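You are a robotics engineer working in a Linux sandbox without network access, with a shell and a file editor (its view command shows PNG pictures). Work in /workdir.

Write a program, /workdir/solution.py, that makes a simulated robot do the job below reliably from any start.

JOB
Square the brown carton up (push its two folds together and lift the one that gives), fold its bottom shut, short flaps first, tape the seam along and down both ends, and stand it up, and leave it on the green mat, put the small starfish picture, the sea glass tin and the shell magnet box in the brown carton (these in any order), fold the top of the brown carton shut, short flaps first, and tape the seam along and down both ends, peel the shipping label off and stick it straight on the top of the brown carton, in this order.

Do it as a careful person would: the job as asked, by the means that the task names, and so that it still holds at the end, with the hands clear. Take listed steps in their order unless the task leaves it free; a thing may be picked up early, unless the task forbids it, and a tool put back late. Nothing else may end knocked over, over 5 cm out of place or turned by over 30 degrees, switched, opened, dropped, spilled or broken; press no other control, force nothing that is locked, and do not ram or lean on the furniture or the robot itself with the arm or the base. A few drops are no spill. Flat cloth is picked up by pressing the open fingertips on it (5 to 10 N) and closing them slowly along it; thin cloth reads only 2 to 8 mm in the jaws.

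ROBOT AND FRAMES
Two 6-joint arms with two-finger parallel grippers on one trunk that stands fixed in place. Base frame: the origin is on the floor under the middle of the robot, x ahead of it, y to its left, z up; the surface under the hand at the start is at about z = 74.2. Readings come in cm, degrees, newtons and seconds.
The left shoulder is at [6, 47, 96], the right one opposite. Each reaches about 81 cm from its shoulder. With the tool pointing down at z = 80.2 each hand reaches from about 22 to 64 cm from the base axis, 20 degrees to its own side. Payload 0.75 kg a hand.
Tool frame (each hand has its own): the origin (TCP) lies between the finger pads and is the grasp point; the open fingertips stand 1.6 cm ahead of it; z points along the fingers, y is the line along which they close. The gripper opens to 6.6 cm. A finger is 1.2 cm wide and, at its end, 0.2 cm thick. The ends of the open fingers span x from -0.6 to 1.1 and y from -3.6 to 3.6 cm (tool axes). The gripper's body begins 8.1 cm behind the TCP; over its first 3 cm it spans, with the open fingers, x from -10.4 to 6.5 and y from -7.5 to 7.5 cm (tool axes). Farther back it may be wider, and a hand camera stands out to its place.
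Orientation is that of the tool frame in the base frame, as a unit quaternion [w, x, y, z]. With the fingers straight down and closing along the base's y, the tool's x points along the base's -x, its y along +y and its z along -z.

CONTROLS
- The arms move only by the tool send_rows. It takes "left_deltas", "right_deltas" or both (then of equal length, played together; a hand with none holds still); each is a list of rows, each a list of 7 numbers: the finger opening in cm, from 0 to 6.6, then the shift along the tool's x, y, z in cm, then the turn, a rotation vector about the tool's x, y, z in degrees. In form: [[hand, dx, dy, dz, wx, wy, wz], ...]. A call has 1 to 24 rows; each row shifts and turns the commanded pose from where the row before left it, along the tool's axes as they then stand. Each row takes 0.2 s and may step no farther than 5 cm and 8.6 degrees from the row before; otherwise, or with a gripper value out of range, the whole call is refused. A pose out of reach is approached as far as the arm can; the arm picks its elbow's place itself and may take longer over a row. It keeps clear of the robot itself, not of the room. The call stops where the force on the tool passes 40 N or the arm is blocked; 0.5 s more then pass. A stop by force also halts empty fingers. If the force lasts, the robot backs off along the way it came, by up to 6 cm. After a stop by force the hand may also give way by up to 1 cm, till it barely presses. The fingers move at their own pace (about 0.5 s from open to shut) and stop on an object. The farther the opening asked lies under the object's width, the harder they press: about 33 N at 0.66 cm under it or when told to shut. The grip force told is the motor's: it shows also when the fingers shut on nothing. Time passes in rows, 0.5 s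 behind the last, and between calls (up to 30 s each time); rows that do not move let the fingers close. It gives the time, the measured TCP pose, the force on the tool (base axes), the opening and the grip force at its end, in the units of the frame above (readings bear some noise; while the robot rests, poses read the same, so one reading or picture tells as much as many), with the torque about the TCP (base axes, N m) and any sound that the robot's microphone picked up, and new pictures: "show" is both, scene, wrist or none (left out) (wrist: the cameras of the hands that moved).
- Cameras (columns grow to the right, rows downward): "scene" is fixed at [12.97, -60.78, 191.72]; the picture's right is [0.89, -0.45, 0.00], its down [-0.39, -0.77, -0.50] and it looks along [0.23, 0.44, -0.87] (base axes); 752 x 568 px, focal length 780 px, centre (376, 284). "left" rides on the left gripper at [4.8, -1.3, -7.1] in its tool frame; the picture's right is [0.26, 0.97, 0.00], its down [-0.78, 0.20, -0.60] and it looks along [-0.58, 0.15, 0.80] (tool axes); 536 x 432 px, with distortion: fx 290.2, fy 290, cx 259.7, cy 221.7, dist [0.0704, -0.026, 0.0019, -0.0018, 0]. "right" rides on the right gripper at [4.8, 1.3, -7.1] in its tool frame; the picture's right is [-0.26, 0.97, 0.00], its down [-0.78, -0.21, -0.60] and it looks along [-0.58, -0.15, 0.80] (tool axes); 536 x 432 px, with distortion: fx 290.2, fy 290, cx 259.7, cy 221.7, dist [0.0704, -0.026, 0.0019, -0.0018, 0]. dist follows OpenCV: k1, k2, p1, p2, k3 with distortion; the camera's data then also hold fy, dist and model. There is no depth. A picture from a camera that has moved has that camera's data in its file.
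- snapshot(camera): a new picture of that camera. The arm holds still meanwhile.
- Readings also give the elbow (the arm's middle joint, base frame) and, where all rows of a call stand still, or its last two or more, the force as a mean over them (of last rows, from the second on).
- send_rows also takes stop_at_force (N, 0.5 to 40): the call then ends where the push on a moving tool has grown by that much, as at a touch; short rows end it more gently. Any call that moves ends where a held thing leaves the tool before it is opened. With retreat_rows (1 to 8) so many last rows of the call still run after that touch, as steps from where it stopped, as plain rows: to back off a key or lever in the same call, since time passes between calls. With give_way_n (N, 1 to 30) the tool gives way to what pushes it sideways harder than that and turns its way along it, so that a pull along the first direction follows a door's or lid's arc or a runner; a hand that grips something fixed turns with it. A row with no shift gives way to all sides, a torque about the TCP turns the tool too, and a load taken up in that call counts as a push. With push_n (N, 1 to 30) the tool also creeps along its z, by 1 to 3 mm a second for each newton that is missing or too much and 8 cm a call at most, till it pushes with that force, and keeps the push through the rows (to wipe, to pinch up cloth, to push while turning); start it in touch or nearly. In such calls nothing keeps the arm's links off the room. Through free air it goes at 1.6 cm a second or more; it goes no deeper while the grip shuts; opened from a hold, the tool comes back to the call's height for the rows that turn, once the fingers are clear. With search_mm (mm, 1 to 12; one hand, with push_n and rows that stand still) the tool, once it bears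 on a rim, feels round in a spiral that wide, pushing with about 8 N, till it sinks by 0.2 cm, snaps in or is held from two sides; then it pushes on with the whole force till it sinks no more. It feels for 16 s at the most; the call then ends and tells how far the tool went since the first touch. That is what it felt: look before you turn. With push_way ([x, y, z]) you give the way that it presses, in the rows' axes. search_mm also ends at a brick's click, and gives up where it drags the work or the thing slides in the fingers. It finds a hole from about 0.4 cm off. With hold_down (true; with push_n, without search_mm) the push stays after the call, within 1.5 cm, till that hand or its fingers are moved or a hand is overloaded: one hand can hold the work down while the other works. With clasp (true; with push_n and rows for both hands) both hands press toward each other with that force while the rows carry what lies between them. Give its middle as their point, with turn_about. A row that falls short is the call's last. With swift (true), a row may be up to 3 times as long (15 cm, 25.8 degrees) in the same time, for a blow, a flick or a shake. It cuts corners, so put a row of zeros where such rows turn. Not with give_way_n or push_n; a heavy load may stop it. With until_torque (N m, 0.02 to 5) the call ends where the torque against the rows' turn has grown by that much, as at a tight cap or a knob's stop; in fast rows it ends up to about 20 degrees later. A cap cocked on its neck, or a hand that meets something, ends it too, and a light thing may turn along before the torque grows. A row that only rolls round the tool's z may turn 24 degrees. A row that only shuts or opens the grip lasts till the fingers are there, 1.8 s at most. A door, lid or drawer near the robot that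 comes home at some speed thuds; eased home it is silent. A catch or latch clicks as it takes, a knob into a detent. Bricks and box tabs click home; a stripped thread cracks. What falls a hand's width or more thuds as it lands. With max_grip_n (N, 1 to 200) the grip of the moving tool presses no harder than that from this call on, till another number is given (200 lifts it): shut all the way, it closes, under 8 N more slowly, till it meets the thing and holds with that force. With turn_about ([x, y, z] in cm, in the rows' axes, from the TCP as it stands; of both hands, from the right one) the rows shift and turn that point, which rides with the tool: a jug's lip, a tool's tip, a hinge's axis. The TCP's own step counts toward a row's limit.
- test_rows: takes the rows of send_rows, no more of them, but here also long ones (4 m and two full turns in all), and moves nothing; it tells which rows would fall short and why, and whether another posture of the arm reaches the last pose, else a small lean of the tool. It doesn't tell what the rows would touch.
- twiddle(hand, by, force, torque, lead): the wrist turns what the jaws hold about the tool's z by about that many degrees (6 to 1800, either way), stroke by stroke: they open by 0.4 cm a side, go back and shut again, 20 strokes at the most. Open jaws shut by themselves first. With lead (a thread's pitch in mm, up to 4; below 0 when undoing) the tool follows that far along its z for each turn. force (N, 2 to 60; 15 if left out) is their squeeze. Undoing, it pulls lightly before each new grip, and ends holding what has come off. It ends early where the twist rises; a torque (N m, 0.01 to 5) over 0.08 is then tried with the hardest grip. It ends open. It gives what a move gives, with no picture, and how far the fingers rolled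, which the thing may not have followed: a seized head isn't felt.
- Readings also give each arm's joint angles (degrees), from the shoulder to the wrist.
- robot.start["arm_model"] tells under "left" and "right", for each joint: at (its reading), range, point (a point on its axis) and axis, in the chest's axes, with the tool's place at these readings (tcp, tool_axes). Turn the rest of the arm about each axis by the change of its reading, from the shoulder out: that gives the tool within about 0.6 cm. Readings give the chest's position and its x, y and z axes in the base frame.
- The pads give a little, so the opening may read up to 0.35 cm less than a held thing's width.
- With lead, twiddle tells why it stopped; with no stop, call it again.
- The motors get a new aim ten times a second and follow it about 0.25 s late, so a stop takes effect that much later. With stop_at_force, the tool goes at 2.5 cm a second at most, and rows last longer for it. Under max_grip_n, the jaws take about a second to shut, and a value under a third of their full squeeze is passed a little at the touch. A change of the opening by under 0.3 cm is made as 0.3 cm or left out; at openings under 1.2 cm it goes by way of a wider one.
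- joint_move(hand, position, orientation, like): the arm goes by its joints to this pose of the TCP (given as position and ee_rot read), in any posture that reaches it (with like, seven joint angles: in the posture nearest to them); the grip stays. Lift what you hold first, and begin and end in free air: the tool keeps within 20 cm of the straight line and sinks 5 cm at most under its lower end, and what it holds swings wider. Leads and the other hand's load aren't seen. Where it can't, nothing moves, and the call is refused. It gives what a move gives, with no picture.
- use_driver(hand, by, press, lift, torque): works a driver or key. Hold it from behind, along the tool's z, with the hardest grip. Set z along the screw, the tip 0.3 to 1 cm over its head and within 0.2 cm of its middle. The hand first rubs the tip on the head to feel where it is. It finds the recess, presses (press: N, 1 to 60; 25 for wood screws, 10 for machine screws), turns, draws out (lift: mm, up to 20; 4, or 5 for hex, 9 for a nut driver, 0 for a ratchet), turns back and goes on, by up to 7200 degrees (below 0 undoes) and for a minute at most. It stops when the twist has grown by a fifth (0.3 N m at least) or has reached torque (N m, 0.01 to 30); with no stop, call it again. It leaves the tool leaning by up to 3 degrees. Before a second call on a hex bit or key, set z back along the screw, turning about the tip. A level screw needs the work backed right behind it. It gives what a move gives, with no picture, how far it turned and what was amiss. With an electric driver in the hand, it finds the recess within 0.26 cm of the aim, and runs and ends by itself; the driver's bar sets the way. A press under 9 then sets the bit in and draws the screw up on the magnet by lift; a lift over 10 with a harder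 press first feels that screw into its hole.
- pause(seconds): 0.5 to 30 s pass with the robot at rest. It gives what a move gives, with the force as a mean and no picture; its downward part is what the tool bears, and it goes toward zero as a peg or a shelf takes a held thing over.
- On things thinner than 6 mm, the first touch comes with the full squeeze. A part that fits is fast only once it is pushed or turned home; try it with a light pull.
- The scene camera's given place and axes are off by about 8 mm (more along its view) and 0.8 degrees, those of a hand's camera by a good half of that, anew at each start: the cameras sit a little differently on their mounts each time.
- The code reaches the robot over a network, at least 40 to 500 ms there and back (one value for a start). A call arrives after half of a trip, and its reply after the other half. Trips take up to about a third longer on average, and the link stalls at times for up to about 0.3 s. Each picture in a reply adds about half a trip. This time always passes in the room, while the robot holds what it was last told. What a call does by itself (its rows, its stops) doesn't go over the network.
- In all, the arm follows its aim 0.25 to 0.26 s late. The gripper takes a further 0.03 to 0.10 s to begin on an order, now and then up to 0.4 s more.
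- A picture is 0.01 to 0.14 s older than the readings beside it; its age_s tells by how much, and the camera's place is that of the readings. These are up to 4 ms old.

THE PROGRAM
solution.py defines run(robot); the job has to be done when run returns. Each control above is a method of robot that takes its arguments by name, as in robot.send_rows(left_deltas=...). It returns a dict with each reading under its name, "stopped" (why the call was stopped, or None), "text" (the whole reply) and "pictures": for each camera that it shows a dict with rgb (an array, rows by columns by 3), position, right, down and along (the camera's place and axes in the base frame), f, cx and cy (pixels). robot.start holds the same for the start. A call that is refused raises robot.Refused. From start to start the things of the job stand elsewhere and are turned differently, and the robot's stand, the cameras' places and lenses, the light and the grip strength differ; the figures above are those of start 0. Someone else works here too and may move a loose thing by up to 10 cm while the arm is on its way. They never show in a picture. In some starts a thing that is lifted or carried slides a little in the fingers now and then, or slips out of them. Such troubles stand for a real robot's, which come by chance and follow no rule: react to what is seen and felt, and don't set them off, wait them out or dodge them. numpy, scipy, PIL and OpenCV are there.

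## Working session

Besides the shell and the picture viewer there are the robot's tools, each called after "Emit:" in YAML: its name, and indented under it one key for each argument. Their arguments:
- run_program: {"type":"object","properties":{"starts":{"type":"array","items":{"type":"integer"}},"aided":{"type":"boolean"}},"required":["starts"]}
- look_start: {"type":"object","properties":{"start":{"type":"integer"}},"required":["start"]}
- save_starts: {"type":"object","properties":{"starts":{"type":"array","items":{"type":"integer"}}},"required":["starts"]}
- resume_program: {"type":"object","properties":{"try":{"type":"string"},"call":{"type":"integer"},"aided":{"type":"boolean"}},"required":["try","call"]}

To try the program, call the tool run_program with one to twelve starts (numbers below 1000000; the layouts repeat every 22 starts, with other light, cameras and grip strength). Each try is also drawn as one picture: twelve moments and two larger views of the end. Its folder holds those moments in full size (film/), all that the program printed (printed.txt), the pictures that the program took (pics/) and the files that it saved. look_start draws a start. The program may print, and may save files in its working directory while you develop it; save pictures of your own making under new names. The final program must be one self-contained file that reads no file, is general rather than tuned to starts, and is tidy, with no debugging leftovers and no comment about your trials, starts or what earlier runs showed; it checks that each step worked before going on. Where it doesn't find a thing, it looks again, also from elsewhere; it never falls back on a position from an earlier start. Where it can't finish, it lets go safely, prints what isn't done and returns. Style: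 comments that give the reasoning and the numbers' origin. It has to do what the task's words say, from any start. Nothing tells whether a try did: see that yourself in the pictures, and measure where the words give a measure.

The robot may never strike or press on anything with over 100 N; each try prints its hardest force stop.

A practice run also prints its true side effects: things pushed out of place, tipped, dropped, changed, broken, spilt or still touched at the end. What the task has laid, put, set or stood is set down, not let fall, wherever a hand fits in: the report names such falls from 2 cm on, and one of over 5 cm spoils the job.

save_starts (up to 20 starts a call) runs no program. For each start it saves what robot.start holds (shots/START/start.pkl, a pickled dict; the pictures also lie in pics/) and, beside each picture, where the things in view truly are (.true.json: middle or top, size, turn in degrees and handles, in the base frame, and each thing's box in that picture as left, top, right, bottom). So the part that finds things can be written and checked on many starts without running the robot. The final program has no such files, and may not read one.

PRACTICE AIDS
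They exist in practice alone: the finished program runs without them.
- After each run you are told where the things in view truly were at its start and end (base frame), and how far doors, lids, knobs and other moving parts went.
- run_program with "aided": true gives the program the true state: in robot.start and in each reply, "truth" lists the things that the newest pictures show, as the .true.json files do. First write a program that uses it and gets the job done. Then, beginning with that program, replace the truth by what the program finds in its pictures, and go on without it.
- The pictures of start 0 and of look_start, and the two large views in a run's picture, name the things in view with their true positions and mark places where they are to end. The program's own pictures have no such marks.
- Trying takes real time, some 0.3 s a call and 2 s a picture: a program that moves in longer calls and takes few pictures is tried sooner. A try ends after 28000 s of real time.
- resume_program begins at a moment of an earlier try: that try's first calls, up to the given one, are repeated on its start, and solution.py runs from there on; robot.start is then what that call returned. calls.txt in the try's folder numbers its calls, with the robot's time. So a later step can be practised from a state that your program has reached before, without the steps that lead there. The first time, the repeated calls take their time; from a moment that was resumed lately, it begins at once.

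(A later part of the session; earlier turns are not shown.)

Emit:
run_program:
  starts: [98,99,100,101,102,103,104,105,106,107,108,109]

```text
start 98: the program ran to its end; ended at 1796 s after 908 calls; force stops 0; side effects: none; picture: runs/087_start98/film.png
truly, at the start (base frame, cm): brown carton middle [47.2, -1.3, 74.4], turned -96.0 degrees; green mat top [47.8, -6.5, 74.2], turned -90.0 degrees; small starfish picture middle [47.0, 25.7, 75.6], turned -17.0 degrees; brown carton inside top [43.0, -0.9, 82.0], turned -96.0 degrees; sea glass tin middle [65.1, 40.3, 75.8], turned 73.0 degrees; shell magnet box middle [38.4, 36.3, 75.6], turned 125.0 degrees; shipping label middle [60.0, 26.4, 81.5], turned -97.0 degrees; brown carton front bottom flap middle [38.6, -0.4, 74.4], turned to 0.0 degrees (shut 90.0, open 0.0); brown carton left bottom flap middle [39.4, 3.1, 75.0], turned to 0.0 degrees (shut 90.0, open 0.0); brown carton back bottom flap middle [37.0, -15.3, 75.3], turned to 0.0 degrees (shut 90.0, open 0.0); label feeder middle [62.6, 26.0, 77.7], turned -97.0 degrees; brown carton right bottom flap middle [37.0, -18.8, 74.6], turned to -0.0 degrees (shut 90.0, open 0.0); brown carton left wall middle [47.6, 2.2, 75.0], turned to 2.0 degrees (shut 90.0, open 0.0); brown carton back wall middle [45.6, -16.2, 75.3], turned to 178.0 degrees (shut 90.0, open 0.0); brown carton right wall middle [45.2, -19.7, 74.6], turned to 2.0 degrees (shut 90.0, open 0.0); brown carton left top flap middle [55.8, 1.3, 75.0], turned to 0.0 degrees (shut 90.0, open 0.0)
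truly, at the end (base frame, cm): brown carton middle [53.1, -3.1, 79.2], turned -58.0 degrees; shipping label middle [46.9, -6.2, 84.2], turned -148.0 degrees
truly, parts that move: brown carton front bottom flap turns from 90 (shut) to 0 (open) degrees: 0 at the start, -2.6 to 90.3 on the way, 90 at the end; brown carton left bottom flap turns from 90 (shut) to 0 (open) degrees: 0 at the start, 0 to 143 on the way, 89.7 at the end; brown carton back bottom flap turns from 90 (shut) to 0 (open) degrees: 0 at the start, -5.3 to 90.3 on the way, 90 at the end; brown carton right bottom flap turns from 90 (shut) to 0 (open) degrees: -0 at the start, -1.4 to 143.5 on the way, 89.7 at the end; brown carton left wall turns from 90 (shut) to 0 (open) degrees: 2 at the start, 2 to 125.8 on the way, 89.8 at the end; brown carton back wall turns from 90 (shut) to 0 (open) degrees: 178 at the start, 54.2 to 178 on the way, 90.3 at the end; brown carton right wall turns from 90 (shut) to 0 (open) degrees: 2 at the start, 2 to 125.8 on the way, 89.7 at the end; brown carton left top flap turns from 90 (shut) to 0 (open) degrees: 0 at the start, -1.8 to 135.4 on the way, 90 at the end
The parcel is packed, taped and labelled.

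start 99: the program ran to its end; ended at 1855 s after 935 calls; force stops 0; side effects: none; picture: runs/087_start99/film.png
truly, at the start (base frame, cm): brown carton middle [46.2, -2.1, 74.4], turned -84.0 degrees; green mat top [47.8, -6.5, 74.2], turned -90.0 degrees; small starfish picture middle [49.4, 43.0, 75.6], turned -138.0 degrees; brown carton inside top [42.0, -2.6, 82.0], turned -84.0 degrees; sea glass tin middle [40.4, 26.8, 75.8], turned -147.0 degrees; shell magnet box middle [51.3, 27.5, 75.6], turned -33.0 degrees; shipping label middle [62.7, 25.6, 81.5], turned -68.0 degrees; brown carton back bottom flap middle [39.2, -17.9, 75.3], turned to 0.0 degrees (shut 90.0, open 0.0); brown carton front bottom flap middle [37.6, -3.0, 74.4], turned to 0.0 degrees (shut 90.0, open 0.0); brown carton left bottom flap middle [37.6, 0.5, 75.0], turned to 0.0 degrees (shut 90.0, open 0.0); brown carton right bottom flap middle [40.0, -21.4, 74.6], turned to -0.0 degrees (shut 90.0, open 0.0); brown carton back wall middle [47.8, -17.0, 75.3], turned to 178.0 degrees (shut 90.0, open 0.0); brown carton left wall middle [45.8, 1.4, 75.0], turned to 2.0 degrees (shut 90.0, open 0.0); brown carton right wall middle [48.2, -20.5, 74.6], turned to 2.0 degrees (shut 90.0, open 0.0); brown carton back top flap middle [56.4, -16.1, 75.3], turned to 0.0 degrees (shut 90.0, open 0.0); brown carton front top flap middle [54.7, -1.2, 74.4], turned to 0.0 degrees (shut 90.0, open 0.0)
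truly, at the end (base frame, cm): brown carton middle [53.4, -3.3, 79.2], turned -58.0 degrees; shipping label middle [47.1, -7.0, 84.2], turned -149.0 degrees
truly, parts that move: brown carton back bottom flap turns from 90 (shut) to 0 (open) degrees: 0 at the start, -4.5 to 90.3 on the way, 90 at the end; brown carton front bottom flap turns from 90 (shut) to 0 (open) degrees: 0 at the start, -3 to 90.4 on the way, 90 at the end; brown carton left bottom flap turns from 90 (shut) to 0 (open) degrees: 0 at the start, -1 to 142 on the way, 89.7 at the end; brown carton right bottom flap turns from 90 (shut) to 0 (open) degrees: -0 at the start, -2 to 143.4 on the way, 89.7 at the end; brown carton back wall turns from 90 (shut) to 0 (open) degrees: 178 at the start, 53.6 to 178 on the way, 90.1 at the end; brown carton left wall turns from 90 (shut) to 0 (open) degrees: 2 at the start, 2 to 126.4 on the way, 89.9 at the end; brown carton right wall turns from 90 (shut) to 0 (open) degrees: 2 at the start, 2 to 126.4 on the way, 89.9 at the end; brown carton back top flap turns from 90 (shut) to 0 (open) degrees: 0 at the start, -109 to 90.3 on the way, 90.2 at the end
The parcel is packed, taped and labelled.

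start 100: the program ran to its end; ended at 1776 s after 912 calls; force stops 0; side effects: none; picture: runs/087_start100/film.png
truly, at the start (base frame, cm): brown carton middle [49.2, -4.4, 74.4], turned -92.0 degrees; green mat top [47.8, -6.5, 74.2], turned -90.0 degrees; small starfish picture middle [50.7, 25.1, 75.6], turned -150.0 degrees; brown carton inside top [45.0, -4.3, 82.0], turned -92.0 degrees; sea glass tin middle [33.8, 22.3, 75.8], turned -131.0 degrees; shell magnet box middle [48.9, 42.4, 75.6], turned -93.0 degrees; shipping label middle [66.1, 23.4, 81.5], turned -88.0 degrees; brown carton left bottom flap middle [41.1, -0.6, 75.0], turned to 0.0 degrees (shut 90.0, open 0.0); brown carton front bottom flap middle [40.6, -4.1, 74.4], turned to 0.0 degrees (shut 90.0, open 0.0); brown carton back bottom flap middle [40.0, -19.1, 75.3], turned to 0.0 degrees (shut 90.0, open 0.0); brown carton left wall middle [49.3, -0.9, 75.0], turned to 2.0 degrees (shut 90.0, open 0.0); brown carton back wall middle [48.6, -19.4, 75.3], turned to 178.0 degrees (shut 90.0, open 0.0); brown carton left top flap middle [57.6, -1.2, 75.0], turned to 0.0 degrees (shut 90.0, open 0.0); brown carton front top flap middle [57.8, -4.7, 74.4], turned to 0.0 degrees (shut 90.0, open 0.0)
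truly, at the end (base frame, cm): brown carton middle [53.3, -3.3, 79.2], turned -57.0 degrees; shipping label middle [46.7, -7.5, 84.2], turned -148.0 degrees
truly, parts that move: brown carton left bottom flap turns from 90 (shut) to 0 (open) degrees: 0 at the start, -1.1 to 143.4 on the way, 89.7 at the end; brown carton front bottom flap turns from 90 (shut) to 0 (open) degrees: 0 at the start, -2.1 to 90.4 on the way, 90 at the end; brown carton back bottom flap turns from 90 (shut) to 0 (open) degrees: 0 at the start, -6.4 to 90.3 on the way, 90 at the end; brown carton left wall turns from 90 (shut) to 0 (open) degrees: 2 at the start, 2 to 124.2 on the way, 89.5 at the end; brown carton back wall turns from 90 (shut) to 0 (open) degrees: 178 at the start, 55.8 to 178 on the way, 90.5 at the end; brown carton left top flap turns from 90 (shut) to 0 (open) degrees: 0 at the start, -1.9 to 135.3 on the way, 90 at the end; brown carton front top flap turns from 90 (shut) to 0 (open) degrees: 0 at the start, -111.2 to 90.3 on the way, 90.3 at the end; brown carton back top flap turns from 90 (shut) to 0 (open) degrees: 0 at the start, -111.7 to 90.3 on the way, 90.2 at the end
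The parcel is packed, taped and labelled.

start 101: the program ran to its end; ended at 1804 s after 916 calls; force stops 0; side effects: none; picture: runs/087_start101/film.png
truly, at the start (base frame, cm): brown carton middle [38.5, 3.3, 74.4], turned -83.0 degrees; green mat top [37.8, -1.5, 74.2], turned -90.0 degrees; small starfish picture middle [36.7, 28.8, 75.6], turned 48.0 degrees; brown carton inside top [34.3, 2.8, 82.0], turned -83.0 degrees; sea glass tin middle [24.5, 46.6, 75.8], turned 160.0 degrees; shell magnet box middle [37.8, 42.9, 75.6], turned 3.0 degrees; shipping label middle [54.4, 30.7, 81.5], turned -97.0 degrees; brown carton front bottom flap middle [30.0, 2.2, 74.4], turned to 0.0 degrees (shut 90.0, open 0.0); brown carton left bottom flap middle [29.9, 5.7, 75.0], turned to 0.0 degrees (shut 90.0, open 0.0); brown carton back bottom flap middle [31.8, -12.7, 75.3], turned to 0.0 degrees (shut 90.0, open 0.0); brown carton left wall middle [38.1, 6.7, 75.0], turned to 2.0 degrees (shut 90.0, open 0.0); brown carton back wall middle [40.3, -11.6, 75.3], turned to 178.0 degrees (shut 90.0, open 0.0); brown carton right bottom flap middle [32.6, -16.1, 74.6], turned to -0.0 degrees (shut 90.0, open 0.0); brown carton right wall middle [40.8, -15.1, 74.6], turned to 2.0 degrees (shut 90.0, open 0.0); brown carton left top flap middle [46.3, 7.7, 75.0], turned to 0.0 degrees (shut 90.0, open 0.0); brown carton front top flap middle [47.1, 4.3, 74.4], turned to 0.0 degrees (shut 90.0, open 0.0)
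truly, at the end (base frame, cm): brown carton middle [43.1, 2.1, 79.2], turned -57.0 degrees; shipping label middle [36.3, -1.8, 84.2], turned -147.0 degrees
truly, parts that move: brown carton front bottom flap turns from 90 (shut) to 0 (open) degrees: 0 at the start, -2.8 to 90.3 on the way, 90 at the end; brown carton left bottom flap turns from 90 (shut) to 0 (open) degrees: 0 at the start, -0.7 to 142.9 on the way, 89.7 at the end; brown carton back bottom flap turns from 90 (shut) to 0 (open) degrees: 0 at the start, -4.7 to 90.3 on the way, 90 at the end; brown carton left wall turns from 90 (shut) to 0 (open) degrees: 2 at the start, 2 to 125.2 on the way, 89.7 at the end; brown carton back wall turns from 90 (shut) to 0 (open) degrees: 178 at the start, 54.8 to 178 on the way, 90.3 at the end; brown carton right bottom flap turns from 90 (shut) to 0 (open) degrees: -0 at the start, -1 to 143.3 on the way, 89.7 at the end; brown carton right wall turns from 90 (shut) to 0 (open) degrees: 2 at the start, 2 to 125.2 on the way, 89.7 at the end; brown carton left top flap turns from 90 (shut) to 0 (open) degrees: 0 at the start, -2 to 135.5 on the way, 89.9 at the end
The parcel is packed, taped and labelled.

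start 102: the program ran to its end; ended at 1815 s after 908 calls; force stops 0; side effects: none; picture: runs/087_start102/film.png
truly, at the start (base frame, cm): green mat top [42.8, -1.5, 74.2], turned -90.0 degrees; small starfish picture middle [26.0, 40.8, 75.6], turned 90.0 degrees; brown carton inside top [35.6, -3.1, 82.0], turned -93.0 degrees; sea glass tin middle [29.5, 30.0, 75.8], turned -157.0 degrees; shell magnet box middle [58.7, 40.2, 75.6], turned -13.0 degrees; shipping label middle [58.2, 28.5, 81.5], turned -95.0 degrees; brown carton left bottom flap middle [31.8, 0.6, 75.0], turned to 0.0 degrees (shut 90.0, open 0.0); brown carton front bottom flap middle [31.2, -2.9, 74.4], turned to 0.0 degrees (shut 90.0, open 0.0); brown carton left wall middle [40.0, 0.2, 75.0], turned to 2.0 degrees (shut 90.0, open 0.0); brown carton back bottom flap middle [30.5, -17.9, 75.3], turned to 0.0 degrees (shut 90.0, open 0.0); label feeder middle [60.8, 28.2, 77.7], turned -95.0 degrees; brown carton back wall middle [39.1, -18.3, 75.3], turned to 178.0 degrees (shut 90.0, open 0.0); brown carton right bottom flap middle [30.7, -21.4, 74.6], turned to -0.0 degrees (shut 90.0, open 0.0); brown carton left top flap middle [48.2, -0.2, 75.0], turned to 0.0 degrees (shut 90.0, open 0.0); brown carton right wall middle [39.0, -21.8, 74.6], turned to 2.0 degrees (shut 90.0, open 0.0); brown carton front top flap middle [48.5, -3.7, 74.4], turned to 0.0 degrees (shut 90.0, open 0.0)
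truly, at the end (base frame, cm): brown carton middle [47.2, 3.2, 79.2], turned -58.0 degrees; shipping label middle [40.9, -0.2, 84.2], turned -149.0 degrees
truly, parts that move: brown carton left bottom flap turns from 90 (shut) to 0 (open) degrees: 0 at the start, -1.8 to 143.4 on the way, 89.7 at the end; brown carton front bottom flap turns from 90 (shut) to 0 (open) degrees: 0 at the start, -4.9 to 90.3 on the way, 90 at the end; brown carton left wall turns from 90 (shut) to 0 (open) degrees: 2 at the start, 2 to 124.3 on the way, 89.9 at the end; brown carton back bottom flap turns from 90 (shut) to 0 (open) degrees: 0 at the start, -6.5 to 90.3 on the way, 90 at the end; brown carton back wall turns from 90 (shut) to 0 (open) degrees: 178 at the start, 55.7 to 178 on the way, 90.1 at the end; brown carton right bottom flap turns from 90 (shut) to 0 (open) degrees: -0 at the start, -1.9 to 143.8 on the way, 89.7 at the end; brown carton left top flap turns from 90 (shut) to 0 (open) degrees: 0 at the start, -2.9 to 135.5 on the way, 90 at the end; brown carton right wall turns from 90 (shut) to 0 (open) degrees: 2 at the start, 2 to 124.3 on the way, 89.9 at the end
The parcel is packed, taped and labelled.

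start 103: the program ran to its end; ended at 2056 s after 1004 calls; force stops 0; side effects: none; picture: runs/087_start103/film.png
truly, at the start (base frame, cm): brown carton middle [44.1, -5.3, 74.4], turned -108.0 degrees; green mat top [47.8, -6.5, 74.2], turned -90.0 degrees; small starfish picture middle [44.9, 22.7, 75.6], turned -11.0 degrees; brown carton inside top [40.1, -4.0, 82.0], turned -108.0 degrees; sea glass tin middle [34.0, 24.7, 75.8], turned -68.0 degrees; shell magnet box middle [43.9, 32.1, 75.6], turned 165.0 degrees; shipping label middle [58.0, 25.9, 81.5], turned -56.0 degrees; label feeder middle [60.1, 27.3, 77.7], turned -56.0 degrees; brown carton front bottom flap middle [35.9, -2.6, 74.4], turned to 0.0 degrees (shut 90.0, open 0.0); brown carton back bottom flap middle [31.3, -16.9, 75.3], turned to 0.0 degrees (shut 90.0, open 0.0); brown carton left bottom flap middle [37.3, 0.6, 75.0], turned to 0.0 degrees (shut 90.0, open 0.0); brown carton back wall middle [39.5, -19.5, 75.3], turned to 178.0 degrees (shut 90.0, open 0.0); brown carton left wall middle [45.2, -1.9, 75.0], turned to 2.0 degrees (shut 90.0, open 0.0); brown carton left top flap middle [53.0, -4.4, 75.0], turned to 0.0 degrees (shut 90.0, open 0.0); brown carton front top flap middle [52.3, -7.9, 74.4], turned to 0.0 degrees (shut 90.0, open 0.0); brown carton back top flap middle [47.7, -22.2, 75.3], turned to 0.0 degrees (shut 90.0, open 0.0)
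truly, at the end (base frame, cm): brown carton middle [53.1, -2.8, 79.2], turned -57.0 degrees; shipping label middle [47.2, -6.5, 84.2], turned -148.0 degrees
truly, parts that move: brown carton front bottom flap turns from 90 (shut) to 0 (open) degrees: 0 at the start, -3.4 to 90.4 on the way, 90 at the end; brown carton back bottom flap turns from 90 (shut) to 0 (open) degrees: 0 at the start, -7.8 to 90.3 on the way, 90 at the end; brown carton left bottom flap turns from 90 (shut) to 0 (open) degrees: 0 at the start, -1.1 to 143.4 on the way, 89.7 at the end; brown carton back wall turns from 90 (shut) to 0 (open) degrees: 178 at the start, 57.1 to 178 on the way, 90.4 at the end; brown carton left wall turns from 90 (shut) to 0 (open) degrees: 2 at the start, 2 to 123 on the way, 89.6 at the end; brown carton left top flap turns from 90 (shut) to 0 (open) degrees: 0 at the start, -1.3 to 135.3 on the way, 90 at the end; brown carton front top flap turns from 90 (shut) to 0 (open) degrees: 0 at the start, -101.9 to 90.3 on the way, 90.3 at the end; brown carton back top flap turns from 90 (shut) to 0 (open) degrees: 0 at the start, -111.8 to 90.3 on the way, 90.2 at the end
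Trouble on the way to fold and tape its bottom: the arm was stopped: stopped in row 2 (right hand): the arm was blocked; the commanded pose is now the measured one.
The parcel is packed, taped and labelled.

start 104: the program ran to its end; ended at 1714 s after 879 calls; force stops 0; side effects: none; picture: runs/087_start104/film.png
truly, at the start (base frame, cm): green mat top [47.8, -6.5, 74.2], turned -90.0 degrees; small starfish picture middle [46.1, 23.8, 75.6], turned -167.0 degrees; brown carton inside top [42.0, 0.3, 82.0], turned -100.0 degrees; sea glass tin middle [30.5, 36.9, 75.8], turned -88.0 degrees; shell magnet box middle [45.3, 34.6, 75.6], turned -84.0 degrees; shipping label middle [58.3, 25.9, 81.5], turned -86.0 degrees; label feeder middle [60.9, 26.1, 77.7], turned -86.0 degrees; brown carton back bottom flap middle [34.9, -13.7, 75.3], turned to 0.0 degrees (shut 90.0, open 0.0); brown carton front bottom flap middle [37.6, 1.1, 74.4], turned to 0.0 degrees (shut 90.0, open 0.0); brown carton left bottom flap middle [38.6, 4.5, 75.0], turned to 0.0 degrees (shut 90.0, open 0.0); brown carton right bottom flap middle [34.7, -17.2, 74.6], turned to -0.0 degrees (shut 90.0, open 0.0); brown carton back wall middle [43.4, -15.2, 75.3], turned to 178.0 degrees (shut 90.0, open 0.0); brown carton left wall middle [46.8, 3.0, 75.0], turned to 2.0 degrees (shut 90.0, open 0.0); brown carton right wall middle [42.8, -18.7, 74.6], turned to 2.0 degrees (shut 90.0, open 0.0); brown carton back top flap middle [51.9, -16.8, 75.3], turned to 0.0 degrees (shut 90.0, open 0.0); brown carton left top flap middle [54.9, 1.5, 75.0], turned to 0.0 degrees (shut 90.0, open 0.0)
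truly, at the end (base frame, cm): brown carton middle [53.2, -2.7, 79.2], turned -58.0 degrees; shipping label middle [46.7, -6.5, 84.2], turned -148.0 degrees
truly, parts that move: brown carton back bottom flap turns from 90 (shut) to 0 (open) degrees: 0 at the start, -6.5 to 90.3 on the way, 90 at the end; brown carton front bottom flap turns from 90 (shut) to 0 (open) degrees: 0 at the start, -3.9 to 90.3 on the way, 90 at the end; brown carton left bottom flap turns from 90 (shut) to 0 (open) degrees: 0 at the start, -1.3 to 143.4 on the way, 89.7 at the end; brown carton right bottom flap turns from 90 (shut) to 0 (open) degrees: -0 at the start, -0.6 to 143.7 on the way, 89.7 at the end; brown carton back wall turns from 90 (shut) to 0 (open) degrees: 178 at the start, 53.6 to 178 on the way, 90.3 at the end; brown carton left wall turns from 90 (shut) to 0 (open) degrees: 2 at the start, 2 to 126.4 on the way, 89.8 at the end; brown carton right wall turns from 90 (shut) to 0 (open) degrees: 2 at the start, 2 to 126.4 on the way, 89.7 at the end; brown carton back top flap turns from 90 (shut) to 0 (open) degrees: 0 at the start, -109.6 to 90.3 on the way, 90.1 at the end
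The parcel is packed, taped and labelled.

start 105: the program ran to its end; ended at 1960 s after 925 calls; force stops 0; side effects: none; picture: runs/087_start105/film.png
truly, at the start (base frame, cm): brown carton middle [46.0, -0.2, 74.4], turned -97.0 degrees; green mat top [47.8, -6.5, 74.2], turned -90.0 degrees; small starfish picture middle [65.2, 37.0, 75.6], turned -107.0 degrees; brown carton inside top [41.8, 0.4, 82.0], turned -97.0 degrees; sea glass tin middle [31.9, 31.3, 75.8], turned -121.0 degrees; shell magnet box middle [50.1, 37.3, 75.6], turned 76.0 degrees; shipping label middle [69.1, 20.8, 81.5], turned -96.0 degrees; brown carton back bottom flap middle [35.6, -14.0, 75.3], turned to 0.0 degrees (shut 90.0, open 0.0); brown carton front bottom flap middle [37.4, 0.9, 74.4], turned to 0.0 degrees (shut 90.0, open 0.0); brown carton back wall middle [44.2, -15.0, 75.3], turned to 178.0 degrees (shut 90.0, open 0.0); brown carton left bottom flap middle [38.2, 4.3, 75.0], turned to 0.0 degrees (shut 90.0, open 0.0); brown carton left wall middle [46.4, 3.3, 75.0], turned to 2.0 degrees (shut 90.0, open 0.0); brown carton back top flap middle [52.8, -16.1, 75.3], turned to 0.0 degrees (shut 90.0, open 0.0); brown carton front top flap middle [54.6, -1.2, 74.4], turned to 0.0 degrees (shut 90.0, open 0.0); brown carton left top flap middle [54.6, 2.3, 75.0], turned to 0.0 degrees (shut 90.0, open 0.0); blue tape gun middle [50.5, -40.5, 76.9], turned 12.0 degrees
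truly, at the end (base frame, cm): brown carton middle [52.6, -2.1, 79.2], turned -57.0 degrees; shipping label middle [46.2, -6.5, 84.2], turned -148.0 degrees
truly, parts that move: brown carton back bottom flap turns from 90 (shut) to 0 (open) degrees: 0 at the start, -7.7 to 90.3 on the way, 90 at the end; brown carton front bottom flap turns from 90 (shut) to 0 (open) degrees: 0 at the start, -3.8 to 90.3 on the way, 90 at the end; brown carton back wall turns from 90 (shut) to 0 (open) degrees: 178 at the start, 54.2 to 178 on the way, 90.5 at the end; brown carton left bottom flap turns from 90 (shut) to 0 (open) degrees: 0 at the start, -1.8 to 143.8 on the way, 89.7 at the end; brown carton left wall turns from 90 (shut) to 0 (open) degrees: 2 at the start, 2 to 125.8 on the way, 89.5 at the end; brown carton back top flap turns from 90 (shut) to 0 (open) degrees: 0 at the start, -113.6 to 90.4 on the way, 90.2 at the end; brown carton front top flap turns from 90 (shut) to 0 (open) degrees: 0 at the start, -109.3 to 90.3 on the way, 90.2 at the end; brown carton left top flap turns from 90 (shut) to 0 (open) degrees: 0 at the start, -0.3 to 135.5 on the way, 89.9 at the end
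The parcel is packed, taped and labelled.

start 106: the program ran to its end; ended at 1945 s after 914 calls; force stops 0; side effects: none; picture: runs/087_start106/film.png
truly, at the start (base frame, cm): green mat top [42.8, -1.5, 74.2], turned -90.0 degrees; small starfish picture middle [39.5, 33.1, 75.6], turned -62.0 degrees; brown carton inside top [44.1, 4.7, 82.0], turned -104.0 degrees; sea glass tin middle [40.5, 45.2, 75.8], turned 135.0 degrees; shell magnet box middle [28.1, 31.2, 75.6], turned 142.0 degrees; shipping label middle [56.5, 29.3, 81.5], turned -113.0 degrees; brown carton back bottom flap middle [36.2, -8.8, 75.3], turned to 0.0 degrees (shut 90.0, open 0.0); brown carton front bottom flap middle [39.8, 5.8, 74.4], turned to 0.0 degrees (shut 90.0, open 0.0); brown carton left bottom flap middle [41.0, 9.1, 75.0], turned to 0.0 degrees (shut 90.0, open 0.0); brown carton right bottom flap middle [35.7, -12.3, 74.6], turned to -0.0 degrees (shut 90.0, open 0.0); brown carton back wall middle [44.5, -10.9, 75.3], turned to 178.0 degrees (shut 90.0, open 0.0); brown carton left wall middle [49.0, 7.1, 75.0], turned to 2.0 degrees (shut 90.0, open 0.0); brown carton right wall middle [43.7, -14.3, 74.6], turned to 2.0 degrees (shut 90.0, open 0.0); brown carton back top flap middle [52.9, -13.0, 75.3], turned to 0.0 degrees (shut 90.0, open 0.0); brown carton front top flap middle [56.5, 1.6, 74.4], turned to 0.0 degrees (shut 90.0, open 0.0); brown carton left top flap middle [57.0, 5.1, 75.0], turned to 0.0 degrees (shut 90.0, open 0.0)
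truly, at the end (base frame, cm): brown carton middle [47.7, 2.6, 79.2], turned -57.0 degrees; shipping label middle [41.5, -1.1, 84.2], turned -147.0 degrees
truly, parts that move: brown carton back bottom flap turns from 90 (shut) to 0 (open) degrees: 0 at the start, -7.4 to 90.3 on the way, 90 at the end; brown carton front bottom flap turns from 90 (shut) to 0 (open) degrees: 0 at the start, -4.4 to 90.4 on the way, 90 at the end; brown carton left bottom flap turns from 90 (shut) to 0 (open) degrees: 0 at the start, 0 to 143.3 on the way, 89.7 at the end; brown carton right bottom flap turns from 90 (shut) to 0 (open) degrees: -0 at the start, -1.1 to 144 on the way, 89.7 at the end; brown carton back wall turns from 90 (shut) to 0 (open) degrees: 178 at the start, 54.4 to 178 on the way, 90.4 at the end; brown carton left wall turns from 90 (shut) to 0 (open) degrees: 2 at the start, 2 to 125.6 on the way, 89.6 at the end; brown carton right wall turns from 90 (shut) to 0 (open) degrees: 2 at the start, 2 to 125.6 on the way, 89.6 at the end; brown carton back top flap turns from 90 (shut) to 0 (open) degrees: 0 at the start, -110.7 to 90.3 on the way, 90.2 at the end
The parcel is packed, taped and labelled.

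start 107: the program ran to its end; ended at 1807 s after 955 calls; force stops 0; side effects: none; picture: runs/087_start107/film.png
truly, at the start (base frame, cm): brown carton middle [46.4, 6.1, 74.4], turned -113.0 degrees; green mat top [42.8, -1.5, 74.2], turned -90.0 degrees; small starfish picture middle [43.0, 29.3, 75.6], turned -148.0 degrees; brown carton inside top [42.5, 7.7, 82.0], turned -113.0 degrees; sea glass tin middle [34.6, 41.6, 75.8], turned 145.0 degrees; shell magnet box middle [29.5, 25.5, 75.6], turned 100.0 degrees; shipping label middle [58.1, 30.9, 81.5], turned -81.0 degrees; label feeder middle [60.7, 31.3, 77.7], turned -81.0 degrees; brown carton back bottom flap middle [32.5, -4.3, 75.3], turned to 0.0 degrees (shut 90.0, open 0.0); brown carton back wall middle [40.5, -7.7, 75.3], turned to 178.0 degrees (shut 90.0, open 0.0); brown carton left bottom flap middle [40.2, 12.5, 75.0], turned to 0.0 degrees (shut 90.0, open 0.0); brown carton front bottom flap middle [38.4, 9.5, 74.4], turned to 0.0 degrees (shut 90.0, open 0.0); brown carton left wall middle [47.7, 9.3, 75.0], turned to 2.0 degrees (shut 90.0, open 0.0); brown carton back top flap middle [48.4, -11.1, 75.3], turned to 0.0 degrees (shut 90.0, open 0.0); brown carton left top flap middle [55.3, 6.1, 75.0], turned to 0.0 degrees (shut 90.0, open 0.0); brown carton front top flap middle [54.3, 2.7, 74.4], turned to 0.0 degrees (shut 90.0, open 0.0)
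truly, at the end (base frame, cm): brown carton middle [48.1, 2.4, 79.2], turned -56.0 degrees; shipping label middle [41.8, -1.7, 84.2], turned -147.0 degrees
truly, parts that move: brown carton back bottom flap turns from 90 (shut) to 0 (open) degrees: 0 at the start, -8 to 90.3 on the way, 90 at the end; brown carton back wall turns from 90 (shut) to 0 (open) degrees: 178 at the start, 54.8 to 178 on the way, 90.4 at the end; brown carton left bottom flap turns from 90 (shut) to 0 (open) degrees: 0 at the start, -0.9 to 142.2 on the way, 89.7 at the end; brown carton front bottom flap turns from 90 (shut) to 0 (open) degrees: 0 at the start, -3.2 to 90.3 on the way, 90 at the end; brown carton left wall turns from 90 (shut) to 0 (open) degrees: 2 at the start, 2 to 125.2 on the way, 89.6 at the end; brown carton back top flap turns from 90 (shut) to 0 (open) degrees: 0 at the start, -110.5 to 90.3 on the way, 90.2 at the end; brown carton left top flap turns from 90 (shut) to 0 (open) degrees: 0 at the start, -0.7 to 135.5 on the way, 90 at the end; brown carton front top flap turns from 90 (shut) to 0 (open) degrees: 0 at the start, -105.6 to 90.3 on the way, 90.3 at the end
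The parcel is packed, taped and labelled.

start 108: the program ran to its end; ended at 2008 s after 1073 calls; force stops 0; side effects: none; picture: runs/087_start108/film.png
truly, at the start (base frame, cm): brown carton middle [41.9, -2.5, 74.4], turned -98.0 degrees; green mat top [42.8, -1.5, 74.2], turned -90.0 degrees; small starfish picture middle [33.6, 28.9, 75.6], turned -126.0 degrees; brown carton inside top [37.7, -1.9, 82.0], turned -98.0 degrees; sea glass tin middle [54.5, 40.9, 75.8], turned -74.0 degrees; shell magnet box middle [41.3, 41.0, 75.6], turned -76.0 degrees; shipping label middle [55.4, 28.6, 81.5], turned -97.0 degrees; brown carton left bottom flap middle [34.2, 2.2, 75.0], turned to 0.0 degrees (shut 90.0, open 0.0); brown carton front bottom flap middle [33.3, -1.2, 74.4], turned to 0.0 degrees (shut 90.0, open 0.0); brown carton left wall middle [42.4, 1.0, 75.0], turned to 2.0 degrees (shut 90.0, open 0.0); brown carton back bottom flap middle [31.2, -16.1, 75.3], turned to 0.0 degrees (shut 90.0, open 0.0); brown carton back wall middle [39.7, -17.3, 75.3], turned to 178.0 degrees (shut 90.0, open 0.0); brown carton left top flap middle [50.6, -0.2, 75.0], turned to 0.0 degrees (shut 90.0, open 0.0); brown carton front top flap middle [50.4, -3.7, 74.4], turned to 0.0 degrees (shut 90.0, open 0.0); brown carton back top flap middle [48.3, -18.6, 75.3], turned to 0.0 degrees (shut 90.0, open 0.0); label feeder middle [58.0, 28.3, 77.7], turned -97.0 degrees
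truly, at the end (base frame, cm): brown carton middle [47.7, 3.1, 79.2], turned -57.0 degrees; shipping label middle [41.6, -1.2, 84.2], turned -148.0 degrees
truly, parts that move: brown carton left bottom flap turns from 90 (shut) to 0 (open) degrees: 0 at the start, -0.6 to 145 on the way, 89.7 at the end; brown carton front bottom flap turns from 90 (shut) to 0 (open) degrees: 0 at the start, -4.4 to 90.3 on the way, 90 at the end; brown carton left wall turns from 90 (shut) to 0 (open) degrees: 2 at the start, 2 to 125.9 on the way, 89.2 at the end; brown carton back bottom flap turns from 90 (shut) to 0 (open) degrees: 0 at the start, -5.6 to 90.3 on the way, 90 at the end; brown carton back wall turns from 90 (shut) to 0 (open) degrees: 178 at the start, 54.1 to 178 on the way, 90.8 at the end; brown carton left top flap turns from 90 (shut) to 0 (open) degrees: 0 at the start, -0.6 to 135.5 on the way, 89.9 at the end; brown carton front top flap turns from 90 (shut) to 0 (open) degrees: 0 at the start, -111 to 90.3 on the way, 90.3 at the end; brown carton back top flap turns from 90 (shut) to 0 (open) degrees: 0 at the start, -111.4 to 90.3 on the way, 90.2 at the end
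Trouble on the way to fold and tape its top: the tape does not reach down both ends.
The parcel is packed, taped and labelled.

start 109: the program ran to its end; ended at 1920 s after 917 calls; force stops 0; side effects: none; picture: runs/087_start109/film.png
truly, at the start (base frame, cm): brown carton middle [48.6, -1.4, 74.4], turned -106.0 degrees; green mat top [47.8, -6.5, 74.2], turned -90.0 degrees; small starfish picture middle [43.2, 28.8, 75.6], turned 77.0 degrees; brown carton inside top [44.6, -0.2, 82.0], turned -106.0 degrees; sea glass tin middle [32.8, 35.7, 75.8], turned -99.0 degrees; shell magnet box middle [52.1, 44.5, 75.6], turned 38.0 degrees; shipping label middle [58.3, 26.3, 81.5], turned -105.0 degrees; label feeder middle [60.8, 25.6, 77.7], turned -105.0 degrees; brown carton back bottom flap middle [36.1, -13.4, 75.3], turned to 0.0 degrees (shut 90.0, open 0.0); brown carton left bottom flap middle [41.7, 4.3, 75.0], turned to 0.0 degrees (shut 90.0, open 0.0); brown carton front bottom flap middle [40.3, 1.0, 74.4], turned to 0.0 degrees (shut 90.0, open 0.0); brown carton left wall middle [49.6, 2.0, 75.0], turned to 2.0 degrees (shut 90.0, open 0.0); brown carton back wall middle [44.4, -15.8, 75.3], turned to 178.0 degrees (shut 90.0, open 0.0); brown carton left top flap middle [57.5, -0.3, 75.0], turned to 0.0 degrees (shut 90.0, open 0.0); brown carton back top flap middle [52.7, -18.2, 75.3], turned to 0.0 degrees (shut 90.0, open 0.0); brown carton front top flap middle [56.9, -3.8, 74.4], turned to 0.0 degrees (shut 90.0, open 0.0)
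truly, at the end (base frame, cm): brown carton middle [53.2, -2.9, 79.2], turned -58.0 degrees; shipping label middle [46.8, -7.5, 84.2], turned -151.0 degrees
truly, parts that move: brown carton back bottom flap turns from 90 (shut) to 0 (open) degrees: 0 at the start, -6 to 90.3 on the way, 90 at the end; brown carton left bottom flap turns from 90 (shut) to 0 (open) degrees: 0 at the start, -0.6 to 144 on the way, 89.7 at the end; brown carton front bottom flap turns from 90 (shut) to 0 (open) degrees: 0 at the start, -2.8 to 90.4 on the way, 90 at the end; brown carton left wall turns from 90 (shut) to 0 (open) degrees: 2 at the start, 2 to 126.3 on the way, 89.2 at the end; brown carton back wall turns from 90 (shut) to 0 (open) degrees: 178 at the start, 53.7 to 178 on the way, 90.8 at the end; brown carton left top flap turns from 90 (shut) to 0 (open) degrees: 0 at the start, -1.3 to 135.5 on the way, 90 at the end; brown carton back top flap turns from 90 (shut) to 0 (open) degrees: 0 at the start, -108.5 to 90.3 on the way, 90.2 at the end; brown carton front top flap turns from 90 (shut) to 0 (open) degrees: 0 at the start, -101.6 to 90.3 on the way, 90.3 at the end
The parcel is packed, taped and labelled.
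```

```bash
cd /workdir; cat tmp/chk.py; cat tmp/ends.py; python3 tmp/ends.py 087; python3 tmp/chk.py 087; ls tmp/c?.png tmp/m.png
```

```text
import sys,glob,cv2,numpy as np,re,os
run=sys.argv[1]; rows=[]
for d in sorted(glob.glob(f'/workdir/runs/{run}_start*'),key=lambda s:int(s.split('start')[1])):
    ps=sorted(glob.glob(d+'/pics/*.png'),key=lambda p:int(os.path.basename(p).split('_')[0]))
    seq=''.join(os.path.basename(p).split('_')[1][0] for p in ps)
    ends=[m.start() for m in re.finditer('(?=slrs)',seq) if m.start()>30]
    load=[m.start() for m in re.finditer('(?=slss+r)',seq)]
    idx=[]
    for k in (ends[:1]+ends[-1:]): idx+=[k+1,k+2]
    idx.insert(2,load[-1]+1 if load else 0)
    ims=[cv2.resize(cv2.imread(ps[i]),(536,432))[20:340,60:460] for i in idx]
    ims[0]=ims[0].copy(); cv2.putText(ims[0],d.split('start')[1],(5,30),0,1,(0,0,255),2)
    while len(ims)<5: ims.append(0*ims[0])
    rows.append(np.hstack(ims))
for k in range(0,len(rows),6): cv2.imwrite(f'/workdir/tmp/c{k//6}.png',np.vstack(rows[k:k+6]))
import sys,glob,cv2,numpy as np,os
run=sys.argv[1]; ims=[]
for d in sorted(glob.glob(f'/workdir/runs/{run}_start*'),key=lambda s:int(s.split('start')[1])):
    f=cv2.imread(d+'/film.png'); 
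    if not ims: print(f.shape)
    im=cv2.imread(sorted(glob.glob(d+'/film/*'))[-1]); cv2.putText(im,d.split('start')[1],(5,30),0,1,(255,255,255),2); ims.append(im)
while len(ims)%3: ims.append(0*ims[0])
cv2.imwrite('/workdir/tmp/m.png',np.vstack([np.hstack(ims[i:i+3]) for i in range(0,len(ims),3)]))
(1000, 1280, 3)
tmp/c0.png
tmp/c1.png
tmp/m.png
```

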